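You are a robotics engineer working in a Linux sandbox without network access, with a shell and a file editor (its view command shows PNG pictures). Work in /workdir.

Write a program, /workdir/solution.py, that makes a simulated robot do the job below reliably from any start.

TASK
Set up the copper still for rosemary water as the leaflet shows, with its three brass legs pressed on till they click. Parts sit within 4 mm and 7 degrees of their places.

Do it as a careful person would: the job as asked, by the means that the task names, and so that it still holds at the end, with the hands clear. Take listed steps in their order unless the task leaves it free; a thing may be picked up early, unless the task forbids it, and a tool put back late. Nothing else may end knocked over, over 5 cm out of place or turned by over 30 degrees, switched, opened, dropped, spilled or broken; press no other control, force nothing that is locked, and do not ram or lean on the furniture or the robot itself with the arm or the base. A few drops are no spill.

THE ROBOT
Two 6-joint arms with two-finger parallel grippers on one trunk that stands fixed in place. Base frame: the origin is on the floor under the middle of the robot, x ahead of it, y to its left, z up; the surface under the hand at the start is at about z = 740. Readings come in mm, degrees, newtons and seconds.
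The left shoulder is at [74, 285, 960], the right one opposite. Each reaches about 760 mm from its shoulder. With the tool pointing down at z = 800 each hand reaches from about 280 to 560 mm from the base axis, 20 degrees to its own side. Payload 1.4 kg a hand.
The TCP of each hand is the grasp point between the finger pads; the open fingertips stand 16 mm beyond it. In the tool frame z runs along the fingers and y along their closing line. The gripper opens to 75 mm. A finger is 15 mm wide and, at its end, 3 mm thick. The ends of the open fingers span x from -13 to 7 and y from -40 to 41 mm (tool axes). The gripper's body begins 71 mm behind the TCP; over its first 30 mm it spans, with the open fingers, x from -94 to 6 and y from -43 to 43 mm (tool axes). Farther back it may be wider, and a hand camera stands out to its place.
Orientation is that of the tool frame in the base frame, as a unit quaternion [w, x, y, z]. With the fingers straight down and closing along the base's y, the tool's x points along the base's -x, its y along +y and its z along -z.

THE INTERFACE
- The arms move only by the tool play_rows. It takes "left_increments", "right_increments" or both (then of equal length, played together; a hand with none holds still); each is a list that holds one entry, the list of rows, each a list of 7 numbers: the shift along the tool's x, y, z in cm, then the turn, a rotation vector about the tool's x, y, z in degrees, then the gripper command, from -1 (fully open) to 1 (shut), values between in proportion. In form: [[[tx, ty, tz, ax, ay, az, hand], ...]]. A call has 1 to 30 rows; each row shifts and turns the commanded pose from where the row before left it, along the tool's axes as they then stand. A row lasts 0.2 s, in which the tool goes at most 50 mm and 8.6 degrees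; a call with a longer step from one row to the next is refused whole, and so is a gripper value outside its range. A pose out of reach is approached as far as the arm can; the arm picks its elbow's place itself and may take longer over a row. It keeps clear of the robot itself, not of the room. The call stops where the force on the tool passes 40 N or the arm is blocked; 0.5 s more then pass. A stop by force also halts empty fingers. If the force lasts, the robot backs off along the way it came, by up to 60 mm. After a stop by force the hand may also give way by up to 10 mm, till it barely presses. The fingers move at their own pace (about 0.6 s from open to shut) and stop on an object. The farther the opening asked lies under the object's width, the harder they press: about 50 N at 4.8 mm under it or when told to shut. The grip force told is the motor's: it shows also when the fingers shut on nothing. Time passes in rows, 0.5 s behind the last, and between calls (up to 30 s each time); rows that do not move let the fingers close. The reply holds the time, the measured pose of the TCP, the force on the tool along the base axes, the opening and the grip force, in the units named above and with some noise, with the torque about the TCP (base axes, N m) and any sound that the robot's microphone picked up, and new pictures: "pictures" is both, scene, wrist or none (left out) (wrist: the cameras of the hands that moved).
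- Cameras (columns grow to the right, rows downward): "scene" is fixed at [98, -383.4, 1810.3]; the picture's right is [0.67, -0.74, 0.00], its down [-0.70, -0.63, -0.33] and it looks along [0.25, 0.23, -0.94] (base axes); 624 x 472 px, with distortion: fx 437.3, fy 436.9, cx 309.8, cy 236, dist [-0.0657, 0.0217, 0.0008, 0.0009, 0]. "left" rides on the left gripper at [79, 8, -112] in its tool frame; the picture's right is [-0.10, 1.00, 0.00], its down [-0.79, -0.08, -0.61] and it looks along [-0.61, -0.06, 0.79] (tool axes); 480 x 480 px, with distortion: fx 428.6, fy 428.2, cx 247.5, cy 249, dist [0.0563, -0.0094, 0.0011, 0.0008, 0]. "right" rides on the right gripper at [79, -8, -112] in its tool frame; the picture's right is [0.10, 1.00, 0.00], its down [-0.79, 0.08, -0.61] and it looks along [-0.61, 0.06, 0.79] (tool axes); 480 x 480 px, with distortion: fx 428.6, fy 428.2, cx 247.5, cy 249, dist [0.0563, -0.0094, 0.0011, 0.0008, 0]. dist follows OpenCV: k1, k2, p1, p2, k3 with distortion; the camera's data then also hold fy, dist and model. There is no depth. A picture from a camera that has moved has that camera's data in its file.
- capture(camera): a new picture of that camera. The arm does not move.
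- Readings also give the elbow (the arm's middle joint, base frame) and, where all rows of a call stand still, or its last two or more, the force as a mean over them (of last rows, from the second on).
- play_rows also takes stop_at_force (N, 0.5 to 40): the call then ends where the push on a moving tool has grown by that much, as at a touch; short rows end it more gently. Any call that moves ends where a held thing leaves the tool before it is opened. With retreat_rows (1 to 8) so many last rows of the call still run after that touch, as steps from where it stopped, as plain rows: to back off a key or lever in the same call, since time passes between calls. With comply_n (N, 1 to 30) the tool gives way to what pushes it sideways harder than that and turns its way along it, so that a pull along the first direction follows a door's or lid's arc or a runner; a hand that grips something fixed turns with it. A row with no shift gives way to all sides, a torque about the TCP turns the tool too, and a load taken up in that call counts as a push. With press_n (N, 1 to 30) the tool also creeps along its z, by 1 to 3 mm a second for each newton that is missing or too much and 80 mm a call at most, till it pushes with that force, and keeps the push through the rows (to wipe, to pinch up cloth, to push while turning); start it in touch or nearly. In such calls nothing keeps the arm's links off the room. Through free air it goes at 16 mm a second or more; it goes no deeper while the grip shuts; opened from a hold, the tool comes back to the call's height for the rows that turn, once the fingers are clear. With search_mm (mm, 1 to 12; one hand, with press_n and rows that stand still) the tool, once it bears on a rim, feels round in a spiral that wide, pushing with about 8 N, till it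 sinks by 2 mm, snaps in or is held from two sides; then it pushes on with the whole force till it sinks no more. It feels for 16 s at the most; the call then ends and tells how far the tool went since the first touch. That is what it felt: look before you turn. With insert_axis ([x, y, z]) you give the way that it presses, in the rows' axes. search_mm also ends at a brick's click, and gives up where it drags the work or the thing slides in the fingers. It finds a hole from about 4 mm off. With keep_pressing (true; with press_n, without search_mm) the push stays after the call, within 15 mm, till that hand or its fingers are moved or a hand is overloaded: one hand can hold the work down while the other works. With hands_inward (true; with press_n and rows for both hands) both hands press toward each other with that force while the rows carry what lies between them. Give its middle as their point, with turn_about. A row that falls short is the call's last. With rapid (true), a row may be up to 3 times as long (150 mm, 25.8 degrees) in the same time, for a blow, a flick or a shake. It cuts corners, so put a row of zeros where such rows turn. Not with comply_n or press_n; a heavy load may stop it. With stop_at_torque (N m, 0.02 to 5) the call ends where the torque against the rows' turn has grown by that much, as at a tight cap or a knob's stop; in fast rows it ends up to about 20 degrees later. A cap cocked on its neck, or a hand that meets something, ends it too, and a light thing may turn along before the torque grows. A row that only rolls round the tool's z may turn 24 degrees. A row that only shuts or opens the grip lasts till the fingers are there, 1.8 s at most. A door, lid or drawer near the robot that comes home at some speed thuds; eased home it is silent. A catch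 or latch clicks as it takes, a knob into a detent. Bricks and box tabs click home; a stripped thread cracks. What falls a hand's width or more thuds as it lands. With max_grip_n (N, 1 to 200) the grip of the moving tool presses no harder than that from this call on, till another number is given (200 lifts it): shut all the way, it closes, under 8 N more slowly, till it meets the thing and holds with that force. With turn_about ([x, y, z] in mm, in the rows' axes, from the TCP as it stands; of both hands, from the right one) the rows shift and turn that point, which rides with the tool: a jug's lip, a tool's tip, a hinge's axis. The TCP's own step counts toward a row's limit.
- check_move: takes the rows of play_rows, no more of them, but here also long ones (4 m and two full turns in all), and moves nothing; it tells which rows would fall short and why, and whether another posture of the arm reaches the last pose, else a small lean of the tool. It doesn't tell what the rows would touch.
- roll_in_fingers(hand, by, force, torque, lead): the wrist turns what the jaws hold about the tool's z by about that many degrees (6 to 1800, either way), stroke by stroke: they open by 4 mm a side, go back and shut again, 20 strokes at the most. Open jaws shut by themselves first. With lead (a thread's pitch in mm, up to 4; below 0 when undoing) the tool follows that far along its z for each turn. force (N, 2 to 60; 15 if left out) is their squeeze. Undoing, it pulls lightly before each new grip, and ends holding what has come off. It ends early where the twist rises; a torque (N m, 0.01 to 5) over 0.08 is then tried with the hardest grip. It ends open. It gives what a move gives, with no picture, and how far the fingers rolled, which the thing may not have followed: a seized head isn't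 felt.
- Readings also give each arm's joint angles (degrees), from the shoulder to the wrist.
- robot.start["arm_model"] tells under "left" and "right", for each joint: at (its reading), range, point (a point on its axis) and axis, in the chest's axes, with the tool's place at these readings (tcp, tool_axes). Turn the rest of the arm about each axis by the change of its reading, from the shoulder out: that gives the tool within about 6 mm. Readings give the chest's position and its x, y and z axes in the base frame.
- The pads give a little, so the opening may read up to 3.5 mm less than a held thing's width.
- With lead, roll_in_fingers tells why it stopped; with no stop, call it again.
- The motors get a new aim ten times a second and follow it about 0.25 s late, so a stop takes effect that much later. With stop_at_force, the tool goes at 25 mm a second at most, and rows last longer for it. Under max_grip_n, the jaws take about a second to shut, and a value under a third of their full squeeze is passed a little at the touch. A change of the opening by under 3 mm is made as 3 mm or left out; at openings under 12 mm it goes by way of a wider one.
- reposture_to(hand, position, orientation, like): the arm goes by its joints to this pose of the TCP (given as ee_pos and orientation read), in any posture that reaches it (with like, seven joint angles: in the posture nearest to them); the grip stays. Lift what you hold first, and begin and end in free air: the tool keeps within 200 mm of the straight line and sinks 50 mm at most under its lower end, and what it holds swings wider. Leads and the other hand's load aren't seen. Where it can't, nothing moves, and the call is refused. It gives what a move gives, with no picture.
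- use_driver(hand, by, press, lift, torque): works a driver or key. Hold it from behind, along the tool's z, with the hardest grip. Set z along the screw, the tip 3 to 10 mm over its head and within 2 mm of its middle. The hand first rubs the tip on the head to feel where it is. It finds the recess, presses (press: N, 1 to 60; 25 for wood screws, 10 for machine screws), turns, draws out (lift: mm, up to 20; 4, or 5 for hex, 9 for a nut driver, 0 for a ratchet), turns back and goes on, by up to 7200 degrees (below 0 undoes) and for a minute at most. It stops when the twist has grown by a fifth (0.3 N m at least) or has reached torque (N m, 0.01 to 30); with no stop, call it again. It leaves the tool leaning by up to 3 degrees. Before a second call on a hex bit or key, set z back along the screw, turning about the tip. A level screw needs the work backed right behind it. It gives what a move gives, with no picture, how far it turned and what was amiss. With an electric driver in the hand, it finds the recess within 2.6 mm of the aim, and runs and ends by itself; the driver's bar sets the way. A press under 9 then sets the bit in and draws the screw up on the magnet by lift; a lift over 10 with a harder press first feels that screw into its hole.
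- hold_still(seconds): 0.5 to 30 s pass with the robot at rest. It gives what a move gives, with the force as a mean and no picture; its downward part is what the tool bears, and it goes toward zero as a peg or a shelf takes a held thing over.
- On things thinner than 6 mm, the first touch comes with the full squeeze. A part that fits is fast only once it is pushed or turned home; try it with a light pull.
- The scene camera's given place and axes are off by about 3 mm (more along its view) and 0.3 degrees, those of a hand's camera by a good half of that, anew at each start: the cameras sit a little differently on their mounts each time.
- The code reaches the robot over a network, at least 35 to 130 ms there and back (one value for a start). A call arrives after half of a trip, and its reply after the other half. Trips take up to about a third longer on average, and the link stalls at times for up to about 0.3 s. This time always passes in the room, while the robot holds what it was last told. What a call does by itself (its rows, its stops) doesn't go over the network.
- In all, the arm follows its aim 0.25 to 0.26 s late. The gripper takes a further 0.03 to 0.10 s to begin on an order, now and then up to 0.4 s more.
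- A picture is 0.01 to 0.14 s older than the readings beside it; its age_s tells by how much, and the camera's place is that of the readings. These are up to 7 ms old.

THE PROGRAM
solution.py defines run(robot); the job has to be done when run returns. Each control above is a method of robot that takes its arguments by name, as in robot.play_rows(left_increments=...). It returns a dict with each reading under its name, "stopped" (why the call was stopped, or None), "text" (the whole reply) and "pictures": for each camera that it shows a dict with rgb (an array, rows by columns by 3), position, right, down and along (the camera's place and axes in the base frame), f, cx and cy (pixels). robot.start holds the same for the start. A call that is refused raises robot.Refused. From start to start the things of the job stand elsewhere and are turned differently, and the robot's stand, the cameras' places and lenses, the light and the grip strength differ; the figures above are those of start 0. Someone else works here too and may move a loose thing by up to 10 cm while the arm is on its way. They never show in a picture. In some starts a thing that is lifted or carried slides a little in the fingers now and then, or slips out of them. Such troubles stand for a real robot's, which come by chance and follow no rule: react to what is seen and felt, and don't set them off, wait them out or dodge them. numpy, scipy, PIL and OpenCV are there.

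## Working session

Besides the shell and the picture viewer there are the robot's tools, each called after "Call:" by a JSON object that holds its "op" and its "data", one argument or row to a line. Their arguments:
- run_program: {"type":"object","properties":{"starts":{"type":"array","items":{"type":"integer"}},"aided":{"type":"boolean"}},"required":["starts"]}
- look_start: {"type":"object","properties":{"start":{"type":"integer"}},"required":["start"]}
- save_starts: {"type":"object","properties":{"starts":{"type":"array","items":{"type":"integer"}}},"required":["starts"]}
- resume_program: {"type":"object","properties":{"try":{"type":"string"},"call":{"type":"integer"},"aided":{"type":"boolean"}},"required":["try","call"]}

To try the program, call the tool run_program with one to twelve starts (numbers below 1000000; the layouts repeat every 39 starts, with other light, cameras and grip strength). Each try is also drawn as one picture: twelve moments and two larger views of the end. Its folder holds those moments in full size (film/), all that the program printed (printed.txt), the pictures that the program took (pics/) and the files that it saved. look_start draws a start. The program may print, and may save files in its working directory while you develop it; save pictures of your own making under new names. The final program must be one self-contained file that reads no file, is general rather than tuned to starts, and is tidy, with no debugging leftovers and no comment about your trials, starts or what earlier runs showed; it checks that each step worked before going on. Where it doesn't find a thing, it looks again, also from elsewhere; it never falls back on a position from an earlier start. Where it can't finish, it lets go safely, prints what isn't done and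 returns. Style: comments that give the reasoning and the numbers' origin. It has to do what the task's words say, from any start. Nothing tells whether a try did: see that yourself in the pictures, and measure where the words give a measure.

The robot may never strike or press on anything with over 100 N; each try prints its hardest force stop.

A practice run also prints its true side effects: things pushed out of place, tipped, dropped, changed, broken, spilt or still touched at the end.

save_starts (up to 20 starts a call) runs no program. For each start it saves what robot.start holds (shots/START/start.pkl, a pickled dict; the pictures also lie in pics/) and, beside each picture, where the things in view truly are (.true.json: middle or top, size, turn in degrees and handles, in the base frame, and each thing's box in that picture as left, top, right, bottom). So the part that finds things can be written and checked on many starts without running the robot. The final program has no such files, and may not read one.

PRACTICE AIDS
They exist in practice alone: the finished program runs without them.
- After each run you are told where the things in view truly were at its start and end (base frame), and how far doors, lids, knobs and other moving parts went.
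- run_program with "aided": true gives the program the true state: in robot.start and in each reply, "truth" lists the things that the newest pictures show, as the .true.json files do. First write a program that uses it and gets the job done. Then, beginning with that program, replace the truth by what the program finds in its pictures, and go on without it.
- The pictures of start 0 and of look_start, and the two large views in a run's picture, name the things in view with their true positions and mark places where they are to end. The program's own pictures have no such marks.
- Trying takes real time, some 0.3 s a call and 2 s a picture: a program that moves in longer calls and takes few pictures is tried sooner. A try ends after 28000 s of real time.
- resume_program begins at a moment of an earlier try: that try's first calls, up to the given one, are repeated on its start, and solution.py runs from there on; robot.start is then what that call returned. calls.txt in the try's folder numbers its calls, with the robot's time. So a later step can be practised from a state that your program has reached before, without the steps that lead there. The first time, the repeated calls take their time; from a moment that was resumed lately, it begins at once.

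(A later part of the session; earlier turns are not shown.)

```bash
cd /workdir; cat src/j_build.py; cat exp/hook.py
```

```text
# ----------------------------------------------------------------------------------------------
# The job
# ----------------------------------------------------------------------------------------------
class Lost(Trouble):
    def __init__(self, *things):
        super().__init__(f"the {things[0].kind.name} is not where it was", doubtful=things)


class Builder(Surveyor):
    def bearers(self, step):
        """What is worth sighting to know a seat: the plinth, then what rests on it."""
        return list(dict.fromkeys([self.plinth] + [self.placed[name] for name, _, _ in step.mates]))

    def seat(self, step):
        """The upright pose that brings the part's points nearest to their mates."""
        there = np.array([apply(self.placed[name].pose, point) for name, point, _ in step.mates])
        own = np.array([point for _, _, point in step.mates], float)
        a, b = ((points - points.mean(0)) @ [1, 1j, 0] for points in (own, there))
        R = about(Z, np.angle(np.vdot(a, b), deg=True))
        return pose(R, there.mean(0) - R @ own.mean(0))

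    def off_seat(self, thing, step):
        """How far (mm) a thing is beside and above its seat, and how far (degrees) it is tilted."""
        shift = thing.pose[:3, 3] - self.seat(step)[:3, 3]
        return norm(shift[:2]), shift[2], angle(thing.pose[:3, 2], Z)

    def fetch(self, arm, thing, grasp, turn, rise):
        def tool(back=0):
            return thing.pose @ grasp.tools[turn] @ on(0, 0, -back)

        # A first look from well away: someone may have moved it, or put something else in the way.
        self.park(self.other(arm))
        ready = arm.solve(tool(STANDOFF))
        self.visit(arm, self.viewpoint(arm, thing.middle, (240, 290), (35, 50, 65, 80), without=(thing,),
                                       wish=lambda sight, q: norm(q - ready) / 25))
        near = [other for other in self.loose() if norm(other.middle - thing.middle) < 150]
        found = self.look(arm, self.plinth, *near)
        if doubtful := [other for other in near if found.get(other) is False and other not in self.vouched]:
            raise Lost(*doubtful)
        if not np.isfinite(self.effort(arm, tool()[None], grasp.loose, 30, (thing,))[0]):
            raise Trouble(f"the {thing.kind.name} lies otherwise than it seemed")
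        arm.grip(self.widest(arm, arm.solve(np.stack([tool(), tool(20), tool(STANDOFF)])), grasp, (thing,)))
        self.travel(arm, arm.solve(tool(STANDOFF)))
        if not self.look(arm, thing).get(thing, found.get(thing)):      # the platform may hide it from here
            raise Lost(thing)
        try:
            # Joints that hardly turn on the way in stay a little off; a new approach allows for that.
            lead = np.zeros(3)
            for attempt in range(4):
                arm.glide(shifted(tool(25), lead))
                arm.glide(shifted(tool(), lead), 4)
                if self.look(arm, thing).get(thing) is False:
                    raise Lost(thing)
                miss = tool()[:3, 3] - arm.pose[:3, 3]
                trace_("reach", miss)
                if norm(miss) < 2 + 0.4 * attempt:
                    break
                lead += 0.5 * miss
            else:
                raise Trouble(f"the fingers do not get round the {thing.kind.name}", mistaken=[thing])
            arm.grip(0, thing.kind.squeeze)
            if not -4.5 < arm.width - grasp.width < 3:
                raise Trouble(f"the fingers shut to {arm.width:.0f} mm on the {thing.kind.name}", mistaken=[thing])
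        except Trouble:
            arm.grip(max(arm.opening, grasp.loose))
            arm.glide(arm.pose @ on(0, 0, -STANDOFF))
            raise
        self.take(arm, thing, grasp, turn)
        arm.glide(shifted(arm.pose, rise * Z), 4)
        self.check_hold(arm)
        self.look(arm, thing)

    def take(self, arm, thing, grasp, turn):
        """The pads have centred what they hold between them, and set its axis along their faces."""
        middle = apply(TURNS[turn], [0, grasp.offset, grasp.middle])
        local = inv(arm.pose) @ thing.pose
        R = swing(local[:3, 2], local[:3, 2] * [1, 0, 1]) @ local[:3, :3]
        local = pose(R, apply(local, middle) * [1, 0, 1] - R @ middle)
        thing.home = thing.pose
        thing.reset(arm, local, [1.2, 0.7, 1.2, 2, 3, 2], pose(R.T, middle))
        arm.load(thing, grasp)

    def check_hold(self, arm):
        if arm.width < 2.5:
            raise Trouble(f"the {arm.held.kind.name} slipped out")
        arm.held.doubt([0.5, 0.5, 0.8, 1, 1, 0.3 * arm.held.kind.folds], pose(p=arm.grasp.middle * Z))

    def release(self, arm, bearers):
        thing, away = arm.held, arm.pose @ on(0, 0, -STANDOFF)
        arm.grip(self.widest(arm, np.array([arm.joints, arm.solve(away)]), arm.grasp, (thing,)))
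        arm.load(None)
        thing.attach(bearers[-1])
        thing.doubt([1, 1, 1, 2, 2, thing.kind.folds / 2])
        arm.glide(arm.pose @ on(0, 0, -STANDOFF), 4)
        if not self.look(arm, *[t for t in bearers if t is not self.board], thing).get(thing) and self.confirm([thing]):
            raise Lost(thing)

    def set_down(self, arm, spot):
        thing = arm.held
        self.travel(arm, arm.solve(shifted(spot, 30 * Z) @ inv(thing.local)))
        self.check_hold(arm)
        self.look(arm, thing)
        arm.glide(shifted(spot, -2 * Z) @ inv(thing.local), 3, False)
        self.release(arm, [self.board])

    def put_aside(self, arm):
        """Put the held part back where it was, or on a free spot."""
        thing = arm.held
        spots = np.concatenate([spot @ TURNS for spot in self.spots(thing)] + [thing.home[None]])
        costs = self.effort(arm, spots @ inv(thing.local), arm.grasp.loose, 30, (thing,))
        if not np.isfinite(costs.min()):
            raise NoWay(f"there is no room for the {thing.kind.name}")
        self.set_down(arm, spots[costs.argmin()])

    def sweep(self, thing):
        """Push a part that no grasp gets round into the open, with the tips of the shut fingers."""
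        for arm, start, end in self.sweeps(thing):
            self.park(self.other(arm))
            arm.grip(0, 10)
            start, end = inv(thing.pose) @ start, inv(thing.pose) @ end
            if self.visit(arm, [arm.solve(thing.pose @ start @ on(0, 0, -STANDOFF))]):
                self.look(arm, thing)
                try:
                    arm.glide(thing.pose @ start, 4)
                    arm.glide(thing.pose @ end, 3, False)
                finally:
                    arm.glide(arm.pose @ on(0, 0, -STANDOFF))
                return

    def assist(self, arm, step, target, sides):
        """Bring the other hand's camera to see a fit from low down, and from a side not seen from yet."""
        helper, things = self.other(arm), (arm.held, *self.bearers(step))
        helper.grip(Arm.OPEN)
        choices = self.viewpoint(helper, target, (200, 250, 310, 380), (12, 22, 34, 48), without=things, wish=lambda sight, q: (
            2 * np.sum((sight[:, :2] @ np.array(sides).T) ** 2, 1) + 2 * sight[:, 2]))
        if self.visit(helper, choices):
            sides.append(unit((helper.camera.pose[:3, 3] - target)[:2]))
            return True
        return False

    def insert(self, arm, step):
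        thing, helper, bearers = arm.held, self.other(arm), self.bearers(step)
        if step.clicks and self.sits(thing, step) and self.press(arm):
            return
        turns = TURNS[::len(TURNS) // thing.kind.folds if thing.kind.folds else 1]
        costs = self.effort(arm, self.seat(step) @ turns @ inv(thing.local), arm.grasp.loose, step.rise, (thing,))
        if not np.isfinite(costs.min()):
            raise NoWay(f"the {step.name} cannot be seated as it is held")

        def at(height, lead=0):
            return shifted(self.seat(step) @ turns[costs.argmin()], height * Z + aside + lead)

        def watch(*eyes):
            self.check_hold(arm)
            for eye in eyes or (arm, helper)[:len(sides)]:
                for other, found in self.look(eye, *bearers, thing).items():
                    misses[other] = 0 if found else misses.get(other, 0) + 1
            if gone := [other for other in misses if misses[other] >= 4]:
                raise Lost(*gone)

        aside, misses = np.zeros(3), {}
        self.travel(arm, arm.solve(at(step.rise + 12) @ inv(thing.local)))
        arm.plumb(at(step.rise), UPRIGHT)
        watch(arm)
        target = at(step.rise - 12)[:3, 3]
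        sides = [unit((arm.camera.pose[:3, 3] - target)[:2])]
        self.keep_out = [piece for back in (0, STANDOFF)
                         for piece in arm.body(arm.solve(at(0) @ inv(thing.local) @ on(0, 0, -back)))]
        try:
            for _ in range(2):
                if self.assist(arm, step, target, sides):
                    watch(helper)
        finally:
            self.keep_out = []

        hover, lead = step.depth + 3, np.zeros(3)
        for attempt in range(6):
            # After two misses, try round about: some holes are out of sight.
            aside = 0.5 * np.sqrt(max(attempt - 1, 0)) * direction(self.random.uniform(0, 360))
            for rehearsal in range(4):
                if arm.fit(arm.joints, at(hover), UPRIGHT)[1] > 0.6:
                    arm.plumb(at(step.rise), UPRIGHT, 5)
                    arm.trim(at(hover))
                arm.plumb(at(hover + 15), UPRIGHT, 5)
                # A joint that would hardly turn on the way down would only jerk: it stays too.
                turning = abs(arm.fit(arm.joints, at(0), UPRIGHT)[0] - arm.joints)[UPRIGHT]
                free = [j for j, change in zip(UPRIGHT, turning) if change > 0.8 or change > turning.min()]
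                arm.plumb(at(hover, lead), free, learn=rehearsal + attempt == 0)
                miss = (at(hover) - thing.pose)[:3, 3] * [1, 1, 0]
                outward = direction(heading(at(0)[:3, 3] - arm.parent.pose[:3, 3]))
                lead += (0.8 if rehearsal + attempt else 0.4) * outward * (outward @ miss)
                watch()
                trace_("hover", step.name, miss, outward @ miss, arm.fit(arm.joints, at(hover), UPRIGHT)[1], self.off_seat(thing, step), free)
                if arm.fit(arm.joints, at(hover), UPRIGHT)[1] < 0.7 + 0.15 * rehearsal and abs(outward @ miss) < 1.5:
                    break
            else:
                continue
            arm.plumb(at(hover + 15), free, 5)
            # First only into the mouth: should it stand on the rim, the push stays light.
            for height in (step.depth - 8, -2) if step.depth > 8 else (-2,):
                arm.plumb(at(height, lead), free, learn=False)
                for nudge in range(3):
                    trace_("down", height, (thing.pose - at(0))[:3, 3], self.off_seat(thing, step), arm.force)
                    if self.off_seat(thing, step)[1] < max(height, 0) + 3 or nudge == 2:
                        break
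                    # The joints' friction keeps a chamfer from guiding the part: lead it to the middle.
                    watch()
                    miss = (at(0) - thing.pose)[:3, 3] * [1, 1, 0]
                    arm.plumb(at(height, 0.5 * miss), [0] + UPRIGHT, 2, False)
                if self.off_seat(thing, step)[1] > max(height, 0) + 3.5:
                    break
            watch()
            _, height, tilt = self.off_seat(thing, step)
            trace_("seen", (thing.pose - at(0))[:3, 3], self.off_seat(thing, step))
            if height < step.depth - 3 and self.press(arm) if step.clicks else height < 2.5 and tilt < 5:
                return
            arm.plumb(at(step.rise), UPRIGHT, 5, False)
            for bearer in bearers[1:]:      # the touch may have shifted it within its play
                bearer.doubt([0.3, 0.3, 0, 0.2, 0.2, 0])
            watch()
        raise Trouble(f"the {step.name} does not go in")

    def press(self, arm):
        """Push a leg down, harder each time, until it is heard to click; that takes about 15 N."""
        for force in (19, 23, 27):
            if not arm.clicks:
                with contextlib.suppress(Trouble):
                    arm.push(-force * Z)
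                trace_("press", force, arm.clicks)
        return arm.clicks > 0

    def sits(self, thing, step):
        """At this height it can only be in its fit, which leaves it a millimetre; the rest is the sight's error."""
        beside, height, tilt = self.off_seat(thing, step)
        return beside < 5 and abs(height) < 3 and tilt < 6

    def tick_off(self, thing, step):
        """The part sits. What lies under it is built in now, and is never to be pulled at again."""
        upright = pose(swing(thing.pose[:3, 2], Z) @ thing.pose[:3, :3], self.seat(step)[:3, 3])
        thing.attach(self.bearers(step)[-1])
        if step.clicks:
            thing.reset(self.plinth, inv(self.plinth.pose) @ upright, [0.2, 0.2, 0.2, 0.3, 0.3, 0])
        thing.expect(upright, [0.6, 0.6, 1, 0.6, 0.6, 999])
        for other in self.placed.values():
            if other.kind.grips and np.all(abs(apply(inv(thing.pose), other.middle)[:2]) < thing.shape.high[:2]):
                other.fast = True
        self.placed[step.name] = thing

    def perform(self, step, shunned):
        """One leg of a part's way to its seat."""
        loose = [thing for thing in self.loose() if thing.kind is step.kind]
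        arm = next((arm for arm in self.arms if arm.held), None)
        for thing in loose:
            if thing.parent not in self.arms and self.sits(thing, step) and not step.clicks:
                return self.tick_off(thing, step)
        if arm is None:
            if not loose:
                self.locate([step.kind], self.plinth.middle)
                raise Trouble(f"the {step.name} was missing")
            plans = []
            for thing in loose:
                with contextlib.suppress(NoWay):
                    plans.append((*self.plan(thing, self.seat(step), step.rise, shunned), thing))
            if not plans:
                self.sweep(loose[0])
                raise Trouble(f"no hand can bring the {step.name} to its place", mistaken=loose[:1])
            _, arm, grasp, turn, spot, thing = min(plans, key=lambda plan: plan[0])
            shunned.append((arm, grasp))
            trace_("plan", step.name, _, arm.side, grasp.pitch, grasp.width, turn, spot is not None, thing.middle)
            # What stands at the seat has to come out of it; but a leg there may be fast, and is only pressed.
            rise = 30 if self.off_seat(thing, step)[0] > 30 else step.rise * (not self.sits(thing, step))
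            self.fetch(arm, thing, grasp, turn, rise)
            if spot is not None:
                return self.set_down(arm, spot)
        thing = arm.held
        if thing.kind is not step.kind:
            return self.put_aside(arm)
        try:
            self.insert(arm, step)
        except Trouble as trouble:
            beside, height, _ = self.off_seat(thing, step)
            if beside < 20 and height < step.rise - 5 and arm.width > 2.5:
                arm.glide(shifted(arm.pose, (step.rise - height) * Z), 4)
            arm.failures += 1
            if isinstance(trouble, NoWay) or arm.failures > 2:      # another grasp may do better
                self.put_aside(arm)
            raise
        if step.clicks:     # it is one piece with the plinth now, whatever happens next
            thing.fast, self.placed[step.name] = True, thing
        self.release(arm, self.bearers(step))
        trace_("released", step.name, self.off_seat(thing, step))
        if not (thing.fast or self.sits(thing, step)):
            raise Lost(thing)
        self.tick_off(thing, step)

    def recover(self, step, trouble):
        """Find out where things stand now."""
        doubtful, lost = trouble.doubtful, trouble.mistaken
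        for arm in self.arms:
            if thing := arm.held:
                arm.send(inverse(arm.aim)[None].repeat(6, 0))       # the fingers need a second to shut on nothing
                if arm.width > 2.5:
                    if thing in doubtful:
                        doubtful.remove(thing)
                        thing.doubt([8, 8, 8, 15, 15, 5 * thing.kind.folds], pose(p=arm.grasp.middle * Z))
                    continue
                arm.load(None)
                arm.grip(arm.width + 20)
                # It has dropped: into its seat if it was over that, else anywhere, and may have hit others.
                doubtful += [other for other in self.things
                             if other.kind.grips and norm((other.middle - thing.middle)[:2]) < 150]
                if thing.kind is step.kind and self.off_seat(thing, step)[0] < 15:
                    thing.reset(None, self.seat(step), [3, 3, 2, 4, 4, thing.kind.folds])
                else:
                    thing.attach(self.board)
                    lost.append(thing)
        self.things = [thing for thing in self.things if thing not in lost]
        doubtful = [thing for thing in dict.fromkeys(doubtful) if thing in self.things]
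        # A placed part that is in doubt counts as loose, until it is seen to sit.
        self.placed = {name: thing for name, thing in self.placed.items()
                       if thing.fast or thing is self.plinth or thing not in doubtful}
        for thing in self.confirm(doubtful):
            if thing is self.plinth:
                self.follow_plinth()
            else:
                self.things.remove(thing)
                lost.append(thing)
        self.vouched = doubtful
        if lost and not any(arm.held for arm in self.arms):
            self.locate([thing.kind for thing in lost], lost[0].middle)

    def undone(self):
        return [step for step in STEPS if step.name not in self.placed]

    def build(self):
        """The steps in order; after any trouble, see how things stand and go on from there."""
        self.plinth or self.survey()
        self.vouched, shunned, tries = [], {step: [] for step in STEPS}, dict.fromkeys(STEPS, 0)
        while self.undone() and tries[step := self.undone()[0]] < TRIES:
            tries[step] += 1
            try:
                self.perform(step, shunned[step])
            except Trouble as trouble:
                trace_("TROUBLE", trouble)
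                with contextlib.suppress(Trouble):
                    self.recover(step, trouble)

    def finish(self):
        """Put down whatever is still held, and take the hands away."""
        for arm in self.arms:
            with contextlib.suppress(Trouble):
                if arm.held:
                    self.put_aside(arm)
        for arm in self.arms:
            with contextlib.suppress(Trouble):
                self.park(arm)


TRIES = 12


# ---------------- development hooks (not part of the final program) ----------------
import pickle, time, traceback
np.set_printoptions(precision=2,suppress=True,linewidth=200)
CAP=2300;TCAP=12;TROUBLES=[]
LOGF=open('log.txt','w');SNAPS=[];REPLIES=[]
class Wrap:
    def __init__(s,robot):
        s._r=robot;s.start=robot.start;s.Refused=robot.Refused;s.n=0;s.last=robot.start;s.truth=[];s.note(robot.start);Wrap.me=s
    def note(s,r):
        for t in r.get('truth') or []:
            s.truth=[u for u in s.truth if not(u['name']==t['name'] and (norm(np.subtract(u['centre'],t['centre']))<20 or t['name'] not in('red seal','brass leg')))]+[t]
    def __getattr__(s,name):
        f=getattr(s._r,name)
        def g(**k):
            s.n+=1
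            if s.n>CAP or len(TROUBLES)>TCAP: raise RuntimeError('dev cap')
            r=f(**k);s.last=r;s.note(r)
            REPLIES.append(dict(n=s.n,name=name,args=k,r={a:(b if a!='pictures' else {c:{x:y for x,y in d.items() if x!='rgb'} for c,d in b.items()}) for a,b in r.items()}))
            return r
        return g
def log(*a):
    w=getattr(Wrap,'me',None)
    print('[%d %.0f]'%(w.n,w.last.get('t',0)) if w else '',*a,file=LOGF,flush=True)
_pic=Arm.picture
def _picture(self):
    p=_pic(self);C=CELL[0]
    SNAPS.append(dict(n=Wrap.me.n,side=self.side,width=self.width,mount=self.camera.local.copy(),cam=self.camera.pose.copy(),tool=self.pose.copy(),
        things=[(t.kind.name,t.pose.copy()) for t in C.things],arms=[(a.pose.copy(),a.width,a.joints.copy(),a.parent.pose.copy()) for a in C.arms],sights=[],tag=TAG[0],truth=Wrap.me.last.get('truth')))
    return p
Arm.picture=_picture;CELL=[None];TAG=['']
_init=Cell.__init__
def _cinit(self,*a): CELL[0]=self;_init(self,*a)
Cell.__init__=_cinit
_sight=Cell.sight
def _csight(self,arm,picture,thing,*a,**k):
    cov=self.belief.relation(thing,arm.camera)[1]
    S=_sight(self,arm,picture,thing,*a,**k)
    if S.visible and SNAPS:
        SNAPS[-1]['sights'].append(dict(i=self.things.index(thing) if thing in self.things else -1,name=thing.kind.name,guess=S.guess,pose=S.pose,cov=cov,q=S.quality,uv=picture.project(apply(S.pose,S.outline.local)).astype(np.float32),found=getattr(S,'found',np.zeros(len(S.outline))).astype(np.float16)))
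        log('  see',arm.side[0],thing.kind.name,'q %.2f e %.2f n %d chi %.0f'%(S.quality,getattr(S,'edge',0),len(S.outline),getattr(S,'surprise',0)),S.step.round(1))
    return S
Cell.sight=_csight
_accept=Cell.accept
def _caccept(self,arm,thing,S):
    _accept(self,arm,thing,S)
    if SNAPS and SNAPS[-1]['sights']: SNAPS[-1]['sights'][-1]['taken']=True
    if SNAPS: SNAPS[-1]['cam']=arm.camera.pose.copy();SNAPS[-1]['things']=[(t.kind.name,t.pose.copy()) for t in self.things]
Cell.accept=_caccept
def dump(): pickle.dump(dict(snaps=SNAPS,replies=REPLIES,truth=Wrap.me.truth),open('log.pkl','wb'))
NAMES={'still plinth':'plinth','copper boiler':'boiler','red seal':'seal','copper column':'column','herb basket':'herb basket','copper dome':'dome','blue bottle':'bottle','drip cone':'drip cone','cooler cradle':'cradle','copper cooler':'cooler','copper coil':'coil','arched pipe':'pipe','dial thermometer':'thermometer','brass leg':'leg','still kit board':'board'}
KINDS={k.name:k for k in list(globals().values()) if isinstance(k,Kind)}

def trace_(*a):
    log(*[np.array(x,float) if isinstance(x,tuple) else round(float(x),2) if isinstance(x,(float,np.floating)) else x for x in a])
    if a[0] in('plan',): TAG[0]=a[1]
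    if a[0] in('TROUBLE',): TROUBLES.append(1);print('[%d]'%Wrap.me.n,TAG[0],a[1])
def report(C,what):
    T=Wrap.me.truth;out=[]
    for t in C.things:
        c=apply(t.pose,t.shape.centre*([0,0,1] if t.kind is CRADLE else 1));u=[u for u in T if NAMES.get(u['name'])==t.kind.name]
        if u:
            u=min(u,key=lambda u:norm(c-u['centre']));out.append('%s %s T%.0f/%.0f'%(t.kind.name[:5],(c-u['centre']).round(1),angle(t.pose[:3,2],Z),u.get('tilt',0)))
        else: out.append('%s at %s T%.0f'%(t.kind.name[:5],c.round(),angle(t.pose[:3,2],Z)))
    log(what,'cpu %.0f rss %d'%(time.process_time(),__import__('resource').getrusage(0).ru_maxrss//1024),len(C.things),'; '.join(out))
_survey=Surveyor.survey
def _s(self): TAG[0]='survey';_survey(self);report(self,'SURVEY')
Surveyor.survey=_s
RESUME=None
class Pk(pickle.Pickler):
    def persistent_id(s,o):
        if isinstance(o,Wrap): return 'robot'
        if isinstance(o,Kind): return 'K'+o.name
        if isinstance(o,Shape): return 'S'+next(k.name for k in KINDS.values() if k.shape is o)
        if isinstance(o,type) and globals().get(o.__name__) is o: return 'C'+o.__name__
class Un(pickle.Unpickler):
    def persistent_load(s,i): return Wrap.me if i=='robot' else KINDS[i[1:]] if i[0]=='K' else KINDS[i[1:]].shape if i[0]=='S' else globals()[i[1:]]
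_perform=Builder.perform
def _p(self,step,*a):
    if not any(x.held for x in self.arms):
        keep=[x.reply for x in self.arms]
        for x in self.arms: x.reply={k:v for k,v in x.reply.items() if k!='pictures'}
        Pk(open('state_%d.pkl'%Wrap.me.n,'wb')).dump(self)
        for x,k in zip(self.arms,keep): x.reply=k
    return _perform(self,step,*a)
Builder.perform=_p
DROPS=[]
_travel=Cell.travel
def _t(self,arm,goal):
    if arm.held and arm.held.kind.name in DROPS:
        DROPS.remove(arm.held.kind.name);q=self.route(arm,goal)[0]
        arm.swing_to(arm.joints+(q-arm.joints)*RNG[0].uniform(0.2,0.7),32)
        log('INJECT',arm.held.kind.name,arm.held.middle);print('drop',arm.held.kind.name,arm.held.middle.round())
        arm.grip(min(75,arm.width+12));arm.send(inverse(arm.aim)[None].repeat(3,0));arm.grip(0,20)
        raise Trouble('injected')
    return _travel(self,arm,goal)
Cell.travel=_t;RNG=[None];INJECT=3
def run(robot):
    RNG[0]=np.random.default_rng(int(np.asarray(robot.start['pictures']['scene']['rgb'],np.int64).sum()))
    DROPS.extend(RNG[0].permutation(['leg','leg','leg','seal','pipe','pipe','drip cone','drip cone','herb basket','thermometer','thermometer','coil','coil','cooler','cradle','boiler','dome','bottle','column'])[:INJECT])
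    robot=Wrap(robot)
    if RESUME:
        C=CELL[0]=Un(open('/workdir/runs/%s/state_%d.pkl'%RESUME,'rb')).load();robot.n=RESUME[1]
    else: C=Builder(robot)
    try: C.build();C.finish();print('undone:',[s.name for s in C.undone()])
    except Exception as e:
        log(traceback.format_exc());print('FAILED',TAG[0],repr(e))
    finally: report(C,'END');dump()
```

```bash
cd /workdir; cat src/g_cell.py src/h_plan.py
```

```text
# ----------------------------------------------------------------------------------------------
# The cell: both arms and all things; looking at them and moving among them.
# ----------------------------------------------------------------------------------------------
class NoWay(Trouble):
    """A move could not be planned; nothing has moved."""


class Thing(Frame):
    def __init__(self, belief, kind, T, spread):
        super().__init__(belief, None, T, spread)
        self.kind, self.shape, self.fast = kind, kind.shape, False

    @property
    def middle(self):
        return apply(self.pose, self.shape.centre)


class Cell:
    MARGIN = 25         # mm kept free on the way: the arm strays by up to 10 mm, things are known to 5

    def __init__(self, robot):
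        self.belief, self.things, self.board, self.plinth = Belief(), [], None, None
        self.arms = [Arm(robot, self.belief, side) for side in ("left", "right")]
        self.placed, self.keep_out = {}, []
        self.random = np.random.default_rng(0)

    def other(self, arm):
        return self.arms[arm is self.arms[0]]

    def add(self, kind, T, spread):
        self.things.append(Thing(self.belief, kind, T, spread))
        return self.things[-1]

    def loose(self):
        return [thing for thing in self.things if thing.kind.grips and thing not in self.placed.values()]

    def scene(self, without=()):
        """(shape, pose) of the table and all that is on it, but for some things."""
        return [(t.shape, t.pose) for t in self.things if t not in without] + (
            [(TABLE_SHAPE, self.board.pose)] if self.board else [])

    def fixed(self, without=()):
        return self.scene(without) + [(STAND, np.eye(4)), (AROUND, self.board.pose) if self.board else (FAR_HALF, np.eye(4))]

    def in_view(self, arm, without=()):
        return self.scene(without) + [(STAND, np.eye(4))] + self.other(arm).body()

    def obstacles(self, arm):
        return self.fixed((arm.held,)) + self.other(arm).body() + self.keep_out

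    # ---- seeing ----
    def sight(self, arm, picture, thing):
        to_camera, cov = inv(arm.camera.pose), self.belief.relation(thing, arm.camera)[1]
        riders = [other for other in self.placed.values() if other is not thing] * (thing is self.plinth)
        others = [(shape, to_camera @ T) for shape, T in self.in_view(arm, (thing, *riders))]
        fit = functools.partial(Sighting, picture, thing.shape, to_camera @ thing.pose, cov, others,
                                [(rider.shape, inv(thing.pose) @ rider.pose) for rider in riders])
        best = fit()
        for _ in range(3):      # from far off a fit can catch on a part of the outline only
            if best.visible and best.quality < 0.62 and best.doubt > 2.5:
                best = max(best, fit(self.random.multivariate_normal(np.zeros(6), cov)), key=lambda s: s.quality)
        return best

    def accept(self, arm, thing, sighting):
        self.belief.learn(thing, arm.camera, sighting.pose, sighting.information)

    def look(self, arm, *things, picture=None):
        """Learn from a new picture. Tells for each thing that is in view whether it was found."""
        picture, found = picture or arm.picture(), {}
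        for thing in things:
            sighting = self.sight(arm, picture, thing)
            if not sighting.visible:
                continue
            if (sighting.quality < 0.45 or sighting.surprise > 25) and thing in (self.plinth, *self.loose()):
                # It may have slipped or been pushed. Believe that if it fits better by more than chance.
                before = self.belief.cov.copy()
                thing.doubt([6, 6, 0, 0, 0, 3] if thing.kind is PLINTH else [5, 5, 4, 7, 7, 7 * thing.kind.folds / 3],
                            pose(p=thing.shape.centre))
                moved = self.sight(arm, picture, thing)
                chance = len(sighting.outline) ** -0.5 if sighting.surprise < 25 else -0.02
                if moved.quality > max(sighting.quality + chance, 0.42):
                    sighting = moved
                else:
                    self.belief.cov = before
            if sighting.quality > 0.33 and sighting.surprise < 40:
                self.accept(arm, thing, sighting)
                found[thing] = True
            elif (sighting.quality < 0.23 or sighting.surprise >= 40) and len(sighting.outline) > 3 * Sighting.FEWEST and not thing.fast:
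                found[thing] = False
        return found

    # ---- keeping clear ----
    def balls(self, arm, q, opening, load=False):
        T, points, axes = forward(q)
        hand = hand_balls(round(opening))
        if load and arm.held:
            skin = apply(arm.held.local, arm.held.shape.skin)
            hand = np.r_[hand, np.c_[skin, np.full(len(skin), 2)]]
        links, radii = link_balls(points, axes)
        centres = np.concatenate([apply(T, hand[:, :3]), links], -2)
        return apply(arm.parent.pose, centres), np.r_[hand[:, 3], radii]

    def clearance(self, arm, q, scene, opening=None, load=False, reach=MARGIN):
        """The least gap (up to `reach`) between the arm and the scene, for each row of joint angles."""
        centres, radii = self.balls(arm, q, arm.width if opening is None else opening, load)
        gaps = np.full(len(q), float(reach))
        for group in (radii <= 12, (radii > 12) & (radii < 35), radii >= 35):
            free = distance_to(scene, centres[:, group], reach + radii[group].max()) - radii[group]
            gaps = np.minimum(gaps, free.min(1))
        # The hand's plate and camera against the arm's own links, which it comes near to by design.
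        hand, links = (radii > 12) & (radii < 30), slice(-10, -2)
        own = norm(centres[:, hand, None] - centres[:, None, links]) - radii[hand, None] - radii[links]
        return np.minimum(gaps, 3 * own.min((1, 2)))

    def route(self, arm, goal):
        """Joint angles to pass on a clear way to `goal`, the shortest through a random road map."""
        if arm.slack(goal) < 0:
            raise NoWay(f"the {arm.side} arm does not reach")
        scene, ends = self.obstacles(arm), np.array([arm.joints, goal])
        marks = np.array([[0, 0, 0], [80, 0, -110], [-44, 0, -240]])        # fingers, camera, wrist
        tight = self.clearance(arm, ends, scene, load=True) - 1.5
        end_marks = apply(arm.tool_at(ends), marks)

        def lowest(q):
            centres, radii = self.balls(arm, q, arm.width, load=True)
            return (centres[..., 2] - radii).min(1)

        def clear(q):
            # Close to either end the way may be as tight and as low as that end is.
            away = apply(arm.tool_at(q), marks)[:, None] - end_marks
            needed = np.minimum((tight + 0.2 * norm(away).max(-1)).min(1), margin - 1)
            floor = np.minimum((low + np.maximum(norm(away[..., 0, :2]) - 50, 0)).min(1), height)
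            return (self.clearance(arm, q, scene, load=True) >= needed) & (lowest(q) >= floor)

        def length(a, b):
            return norm((a - b) * [7, 7, 5, 4, 3, 2])       # about mm for each degree

        tools, low = arm.tool_at(ends), lowest(ends) - 5
        exits = arm.solve(np.concatenate([shifted(tools @ on(0, 0, -back), up * Z)
                                          for back, up in ((0, 50), (0, 110), (0, 170), (50, 0), (50, 60), (100, 60))]))
        exits = exits[arm.slack(exits) > 3]
        # A part may have been moved unseen, so ways that pass over the tallest one come first.
        for count, margin, height in ((0, self.MARGIN, 845), (60, self.MARGIN, 845), (60, self.MARGIN, 0),
                                      (80, 17, 0), (200, 11, 0)):
            share = self.random.choice([0, 0, 0.25, 0.5, 0.75, 1, 1], (count, 1))
            size = self.random.uniform(0.15, 1.3, (count, 1))
            change = size * self.random.normal([0, -28, 5, 0, 0, 0], [12, 14, 22, 16, 8, 10], (count, 6))
            change[:, 3] -= change[:, 1] + change[:, 2]         # the tool keeps about its pitch
            nodes = np.r_[exits, np.clip(ends[0] + share * (goal - ends[0]) + change, LOW + 8, HIGH - 8)]
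            nodes = np.r_[ends, nodes[clear(nodes)]] if count else ends
            costs, checked = length(nodes[:, None], nodes) + 60, set()
            for _ in range(1 + 2 * count):
                before, way = dijkstra(costs, indices=0, return_predecessors=True)[1], [1]
                while way[0] > 0:
                    way.insert(0, before[way[0]])
                if way[0] < 0:
                    break
                for a, b in set(zip(way, way[1:])) - checked:
                    between = np.linspace(nodes[a], nodes[b], 4 + int(length(nodes[a], nodes[b]) / 14))[1:-1]
                    if not clear(between).all():
                        costs[a, b] = costs[b, a] = 0
                        break
                    checked.add((a, b))
                else:
                    return nodes[way[1:]]
        raise NoWay(f"no clear way for the {arm.side} arm")

    def travel(self, arm, goal):
        for q in self.route(arm, goal):
            arm.swing_to(q, 32 if arm.held else 45)
        arm.restate(inverse(arm.aim))

    def widest(self, arm, q, grasp, without):
        """The opening for a grasp at these joint angles: wide, unless that gets near something."""
        openings = np.linspace(grasp.loose, grasp.gape, 3)
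        gaps = [self.clearance(arm, q, self.fixed(without), opening, reach=5).min() for opening in openings]
        return openings[np.argmax(gaps + openings / 8)]

    def park(self, arm):
        """Folded back over its own side of the platform, out of the other arm's way."""
        goal = np.array([15.0 if arm.side == "left" else -15.0, -15, 95, 70, 90, 0])
        if abs(arm.joints - goal).max() > 3:
            self.travel(arm, goal)

    def viewpoint(self, arm, target, distances, elevations, wish=lambda sight, q: 0, without=(), spins=(0,)):
        """Joint angles from which the camera sees `target` in the half that the fingers leave free.

        `wish` gives a cost for each direction from the target to the camera and its joint angles."""
        azimuth, elevation, distance, spin = grid(np.arange(0, 360, 12), elevations, distances, spins)
        sight = direction(azimuth, elevation)
        ray = arm.camera.local[:3, :3] @ arm.lens.rays(arm.lens.size * [0.5, 0.33])
        level = pose(about(Z, azimuth + 180) @ about(Y, elevation - 90) @ DOWN @ about(Z, spin) @ swing(ray, Z),
                     target + distance[:, None] * sight)
        q = arm.solve(level @ pose(p=-arm.camera.local[:3, 3]))
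        cost = wish(sight, q) + distance / 100 + norm(q - arm.joints) / 200 + np.maximum(12 - arm.slack(q), 0) / 6
        around = [(shape, shifted(T, -target)) for shape, T in self.in_view(arm, without)]
        blocked = np.mean([trace(around, direction(azimuth + aside, elevation))[0] < distance for aside in (-6, 0, 6)], 0)
        order = [i for i in np.argsort(cost + 6 * blocked) if arm.slack(q[i]) > 5 and q[i, 2] > 28]
        scene = self.obstacles(arm)
        for first in range(0, len(order), 40):
            some = order[first:first + 40]
            for i in np.array(some)[self.clearance(arm, q[some], scene, load=True) > self.MARGIN - 5]:
                yield q[i]

    def visit(self, arm, choices):
        """Go to the first of these joint angles that there is a way to."""
        for q in itertools.islice(choices, 4):
            with contextlib.suppress(NoWay):
                self.travel(arm, q)
                return True
        return False


# ----------------------------------------------------------------------------------------------
# Choosing hand and grasp. A grasp is a pose of the tool in the part's frame; each is tried at all
# TURNS about the part's axis, where the part is and where it is to go.
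# ----------------------------------------------------------------------------------------------
TURNS = pose(about(Z, np.arange(0, 360, 15)))
STANDOFF = 45       # mm back along the fingers, from where a grasp begins and where it ends
PAD = np.array([(x, 0, z) for z in np.arange(-5, 15.1) for x in np.arange(-22, 6.1)
                if np.interp(-z, -FINGER[:, 0], FINGER[:, 1]) <= x])


class Grasp:
    """The pads reach to the far end of a zone and lie evenly about the part's axis (or its wall)."""

    def __init__(self, kind, zone, pitch, shallow):
        low, top, self.width, self.offset = zone
        self.gape = min(self.width + 16, Arm.OPEN)      # 8 mm off each side: several times the arm's error
        self.loose = min(self.width + 9, Arm.OPEN)      # where there is less room
        R = about(Y, -pitch) @ DOWN
        pad = PAD @ R.T
        height = low - pad[:, 2].min() if abs(pitch) <= 100 else top - pad[:, 2].max()
        bearing = pad[abs(pad[:, 2] + height - (low + top) / 2) <= (top - low) / 2 + 1e-6]
        self.tools = TURNS @ pose(R, (-bearing[:, 0].mean(), self.offset, height))
        self.tools = shifted(self.tools, TURNS[:, :3, 0] * -shallow * np.sign(pitch))
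        self.fits = np.ones(len(TURNS), bool)           # only the pads may touch the part
        for opening, back in ((self.width + 5, 0), (self.gape, 0), (self.gape, 15), (self.gape, 30)):
            balls = hand_balls(round(opening))
            gaps = distance_to([(kind.shape, np.eye(4))], apply(self.tools @ on(0, 0, -back), balls[:, :3]), 40)
            self.fits &= np.all(gaps - balls[:, 3] > np.where(balls[:, 3] < 12, 1, 4), 1)
        # From a little off upright the hand's camera sees the part and its seat best.
        self.cost = min(abs(pitch - 15), 75) / 50 + 0.7 * (pitch < 0) + 0.7 * kind.grips.index(zone) + shallow / 5
        self.pitch, self.middle = pitch, (low + top) / 2


@functools.lru_cache(maxsize=None)
def grasps(kind):
    every = [Grasp(kind, zone, pitch, shallow) for zone in kind.grips
             for pitch in range(-130, 151, 10)
             for shallow in ((0, 5) if abs(pitch) >= 45 and kind.lies else (0,))]
    return [grasp for grasp in every if grasp.fits.any()]


class Planner(Cell):
    def effort(self, arm, tools, opening, rise, without):
        """A cost for each tool pose, also standing off and raised by `rise`; infinite where it cannot be."""
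        q = arm.solve(np.stack([tools, tools @ on(0, 0, -STANDOFF), shifted(tools, rise * Z)]))
        slack = arm.slack(q).min(0)
        # Near a joint's end, with the elbow straight or with the wrist folded, small corrections fail.
        cost = (np.maximum(20 - slack, 0) / 10 + np.maximum(55 - q[..., 2].min(0), 0) / 15
                + (abs(q[0, :, 4] - 90) / 50) ** 2 + abs(q[0, :, 5]) / 150)
        cost[(slack < 5) | ~(q[..., 2].min(0) > 24)] = np.inf
        floor = self.scene([t for t in self.things if t is not self.board])
        rest = [piece for piece in self.fixed((self.board, *without)) if piece[0] is not TABLE_SHAPE]
        # The robot keeps clear of its own stand by its readings, not by where the arm truly is.
        stand, read = [(STAND, arm.parent.pose @ inv(SHOULDER[arm.side]))], q - arm.joints + arm.motors
        # Fingertips may graze the floor: a thin thing that lies there leaves them no choice.
        for pieces, weight, graze, keys in ((floor, 2, 2, q[:1]), (rest, 6, 0, q), (stand, 2, 0, read[:1])):
            for key in keys:
                rows = np.flatnonzero(np.isfinite(cost))
                if len(rows):
                    gaps = self.clearance(arm, key[rows], pieces, opening, reach=15) + graze
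                    cost[rows] += np.where(gaps > 0.7, weight / len(keys) / np.maximum(gaps, 0.1), np.inf)
        return cost

    def efforts(self, arm, thing, T, rise):
        """The cost of each grasp at each turn, were the thing at T."""
        every = grasps(thing.kind)
        openings = np.array([grasp.loose for grasp in every])
        tools, cost = np.array([grasp.tools for grasp in every]), np.full((len(every), len(TURNS)), np.inf)
        for opening in set(openings):
            rows = np.array([grasp.fits for grasp in every]) & (openings == opening)[:, None]
            cost[rows] = self.effort(arm, T @ tools[rows], opening, rise, (thing,))
        return cost + np.array([grasp.cost for grasp in every])[:, None] / 2

    def floor_at(self, points):
        """The height of what lies under each point: table, board or plinth (from a little within their edges)."""
        tops = [np.where(np.all(abs(apply(inv(thing.pose), points)[..., :2]) < thing.shape.high[:2] - 3, -1), top, TABLE_TOP)
                for thing, top in ((self.plinth, BOARD_TOP + 20), (self.board, BOARD_TOP))]
        return np.maximum(*tops)

    def spots(self, thing):
        """Poses on free parts of the board where a thing can be put down, to be grasped anew."""
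        kind = thing.kind
        points = apply(self.board.pose, np.stack(grid(np.arange(-120, 121, 20), np.arange(-360, 361, 20), [30]), 1))
        room = distance_to(self.scene((thing, self.board))[:-1], points, 90) - kind.shape.radius
        room = np.minimum(room, distance_to([(HOLDERS, self.board.pose)], points - 15 * Z, 90) - kind.shape.radius)
        turns = [np.eye(3)] * kind.stands + [about(Z, yaw) @ about(X, tilt) for tilt in kind.lies[:1]
                                             for yaw in range(0, 360, 45)]
        for _ in range(6):
            best = points[room.argmax()]
            if room.max() < 12:
                break
            room[norm(points - best) < 110] = 0
            for R in turns:
                yield pose(R, np.r_[(best - R @ kind.shape.centre)[:2], BOARD_TOP - kind.lowest(R)])

    def sweeps(self, thing):
        """(arm, first and last pose of the tool) for pushing a thing to where it can be grasped, best first."""
        points = apply(thing.pose, thing.shape.corners[::3])
        floor = points[:, 2].min()
        others = self.scene((thing, self.board))[:-1] + [(HOLDERS, self.board.pose)]
        ways = []
        for way, length in itertools.product(direction(np.arange(0, 360, 15)), (40, 80)):
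            passed = points[points[:, 2] > floor + 2] + np.arange(8, length + 1, 8)[:, None, None] * way
            end = shifted(thing.pose, length * way + (self.floor_at(thing.middle + length * way) - floor) * Z)
            if distance_to(others, passed, 5).min() > -1:
                ways.append((min(self.efforts(arm, thing, end, 30).min() for arm in self.arms) + length / 80, length, way))
        yaw, pitch, aside = grid(np.arange(0, 360, 20), (-20, 0, 20), (-4, 0, 4))
        for cost, length, way in sorted(ways, key=lambda way: way[0]):
            # The fingertips (15 mm beyond the TCP) start 10 mm behind its hindmost part, 4 mm over the floor.
            behind = points[points @ way < (points @ way).min() + 4].mean(0) - 12 * way
            tips = np.r_[behind[:2], floor + 4] + aside[:, None] * np.cross(Z, way)
            tools = pose(about(Z, yaw) @ about(Y, -pitch) @ DOWN, tips) @ on(0, 0, -15)
            for arm in self.arms:
                costs = cost + self.effort(arm, tools, 0, 30, ()) + abs(aside) / 4
                for share in (0.3, 0.65, 1):
                    costs += self.effort(arm, shifted(tools, share * (length + 10) * way), 0, 0, (thing,))
                if np.isfinite(costs.min()):
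                    yield arm, tools[costs.argmin()], shifted(tools[costs.argmin()], (length + 10) * way)

    def plan(self, thing, seat, rise, shunned=()):
        """The first leg of the cheapest way to the seat: cost, arm, grasp, turn, and the pose to bring it to."""
        alike = len(TURNS) // thing.kind.folds if thing.kind.folds else 1
        every, places, tables = grasps(thing.kind), [thing.pose, seat], []
        for more in ((), self.spots(thing)):
            places += more
            for i in range(len(tables), len(places)):
                tables.append([self.efforts(arm, thing, places[i], rise if i == 1 else 30) for arm in self.arms])
                for arm, grasp in shunned if i == 0 else ():
                    near = [other.width == grasp.width and abs(other.pitch - grasp.pitch) < 15 for other in every]
                    tables[0][self.arms.index(arm)][near] += 1
            # By place, arm, grasp and class of turns: turns between which the part looks alike count as one.
            costs = np.array(tables).reshape(len(places), 2, len(tables[0][0]), -1, alike).min(3)
            legs = np.array([(start + costs).min((1, 2, 3)) for start in costs]) + 3
            totals, before = dijkstra(np.where(np.isfinite(legs), legs, 0), indices=0, return_predecessors=True)
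            if totals[1] < 8:
                break
        if before[1] < 0:
            raise NoWay(f"no hand can bring the {thing.kind.name} to its place")
        goal = 1
        while before[goal]:
            goal = before[goal]
        a, g, c = np.unravel_index((costs[0] + costs[goal]).argmin(), costs[0].shape)
        turn, end = (c + alike * tables[i][a][g, c::alike].argmin() for i in (0, goal))
        spot = None if goal == 1 else places[goal] @ TURNS[end] @ inv(TURNS[turn])
        return totals[1], self.arms[a], every[g], turn, spot
```

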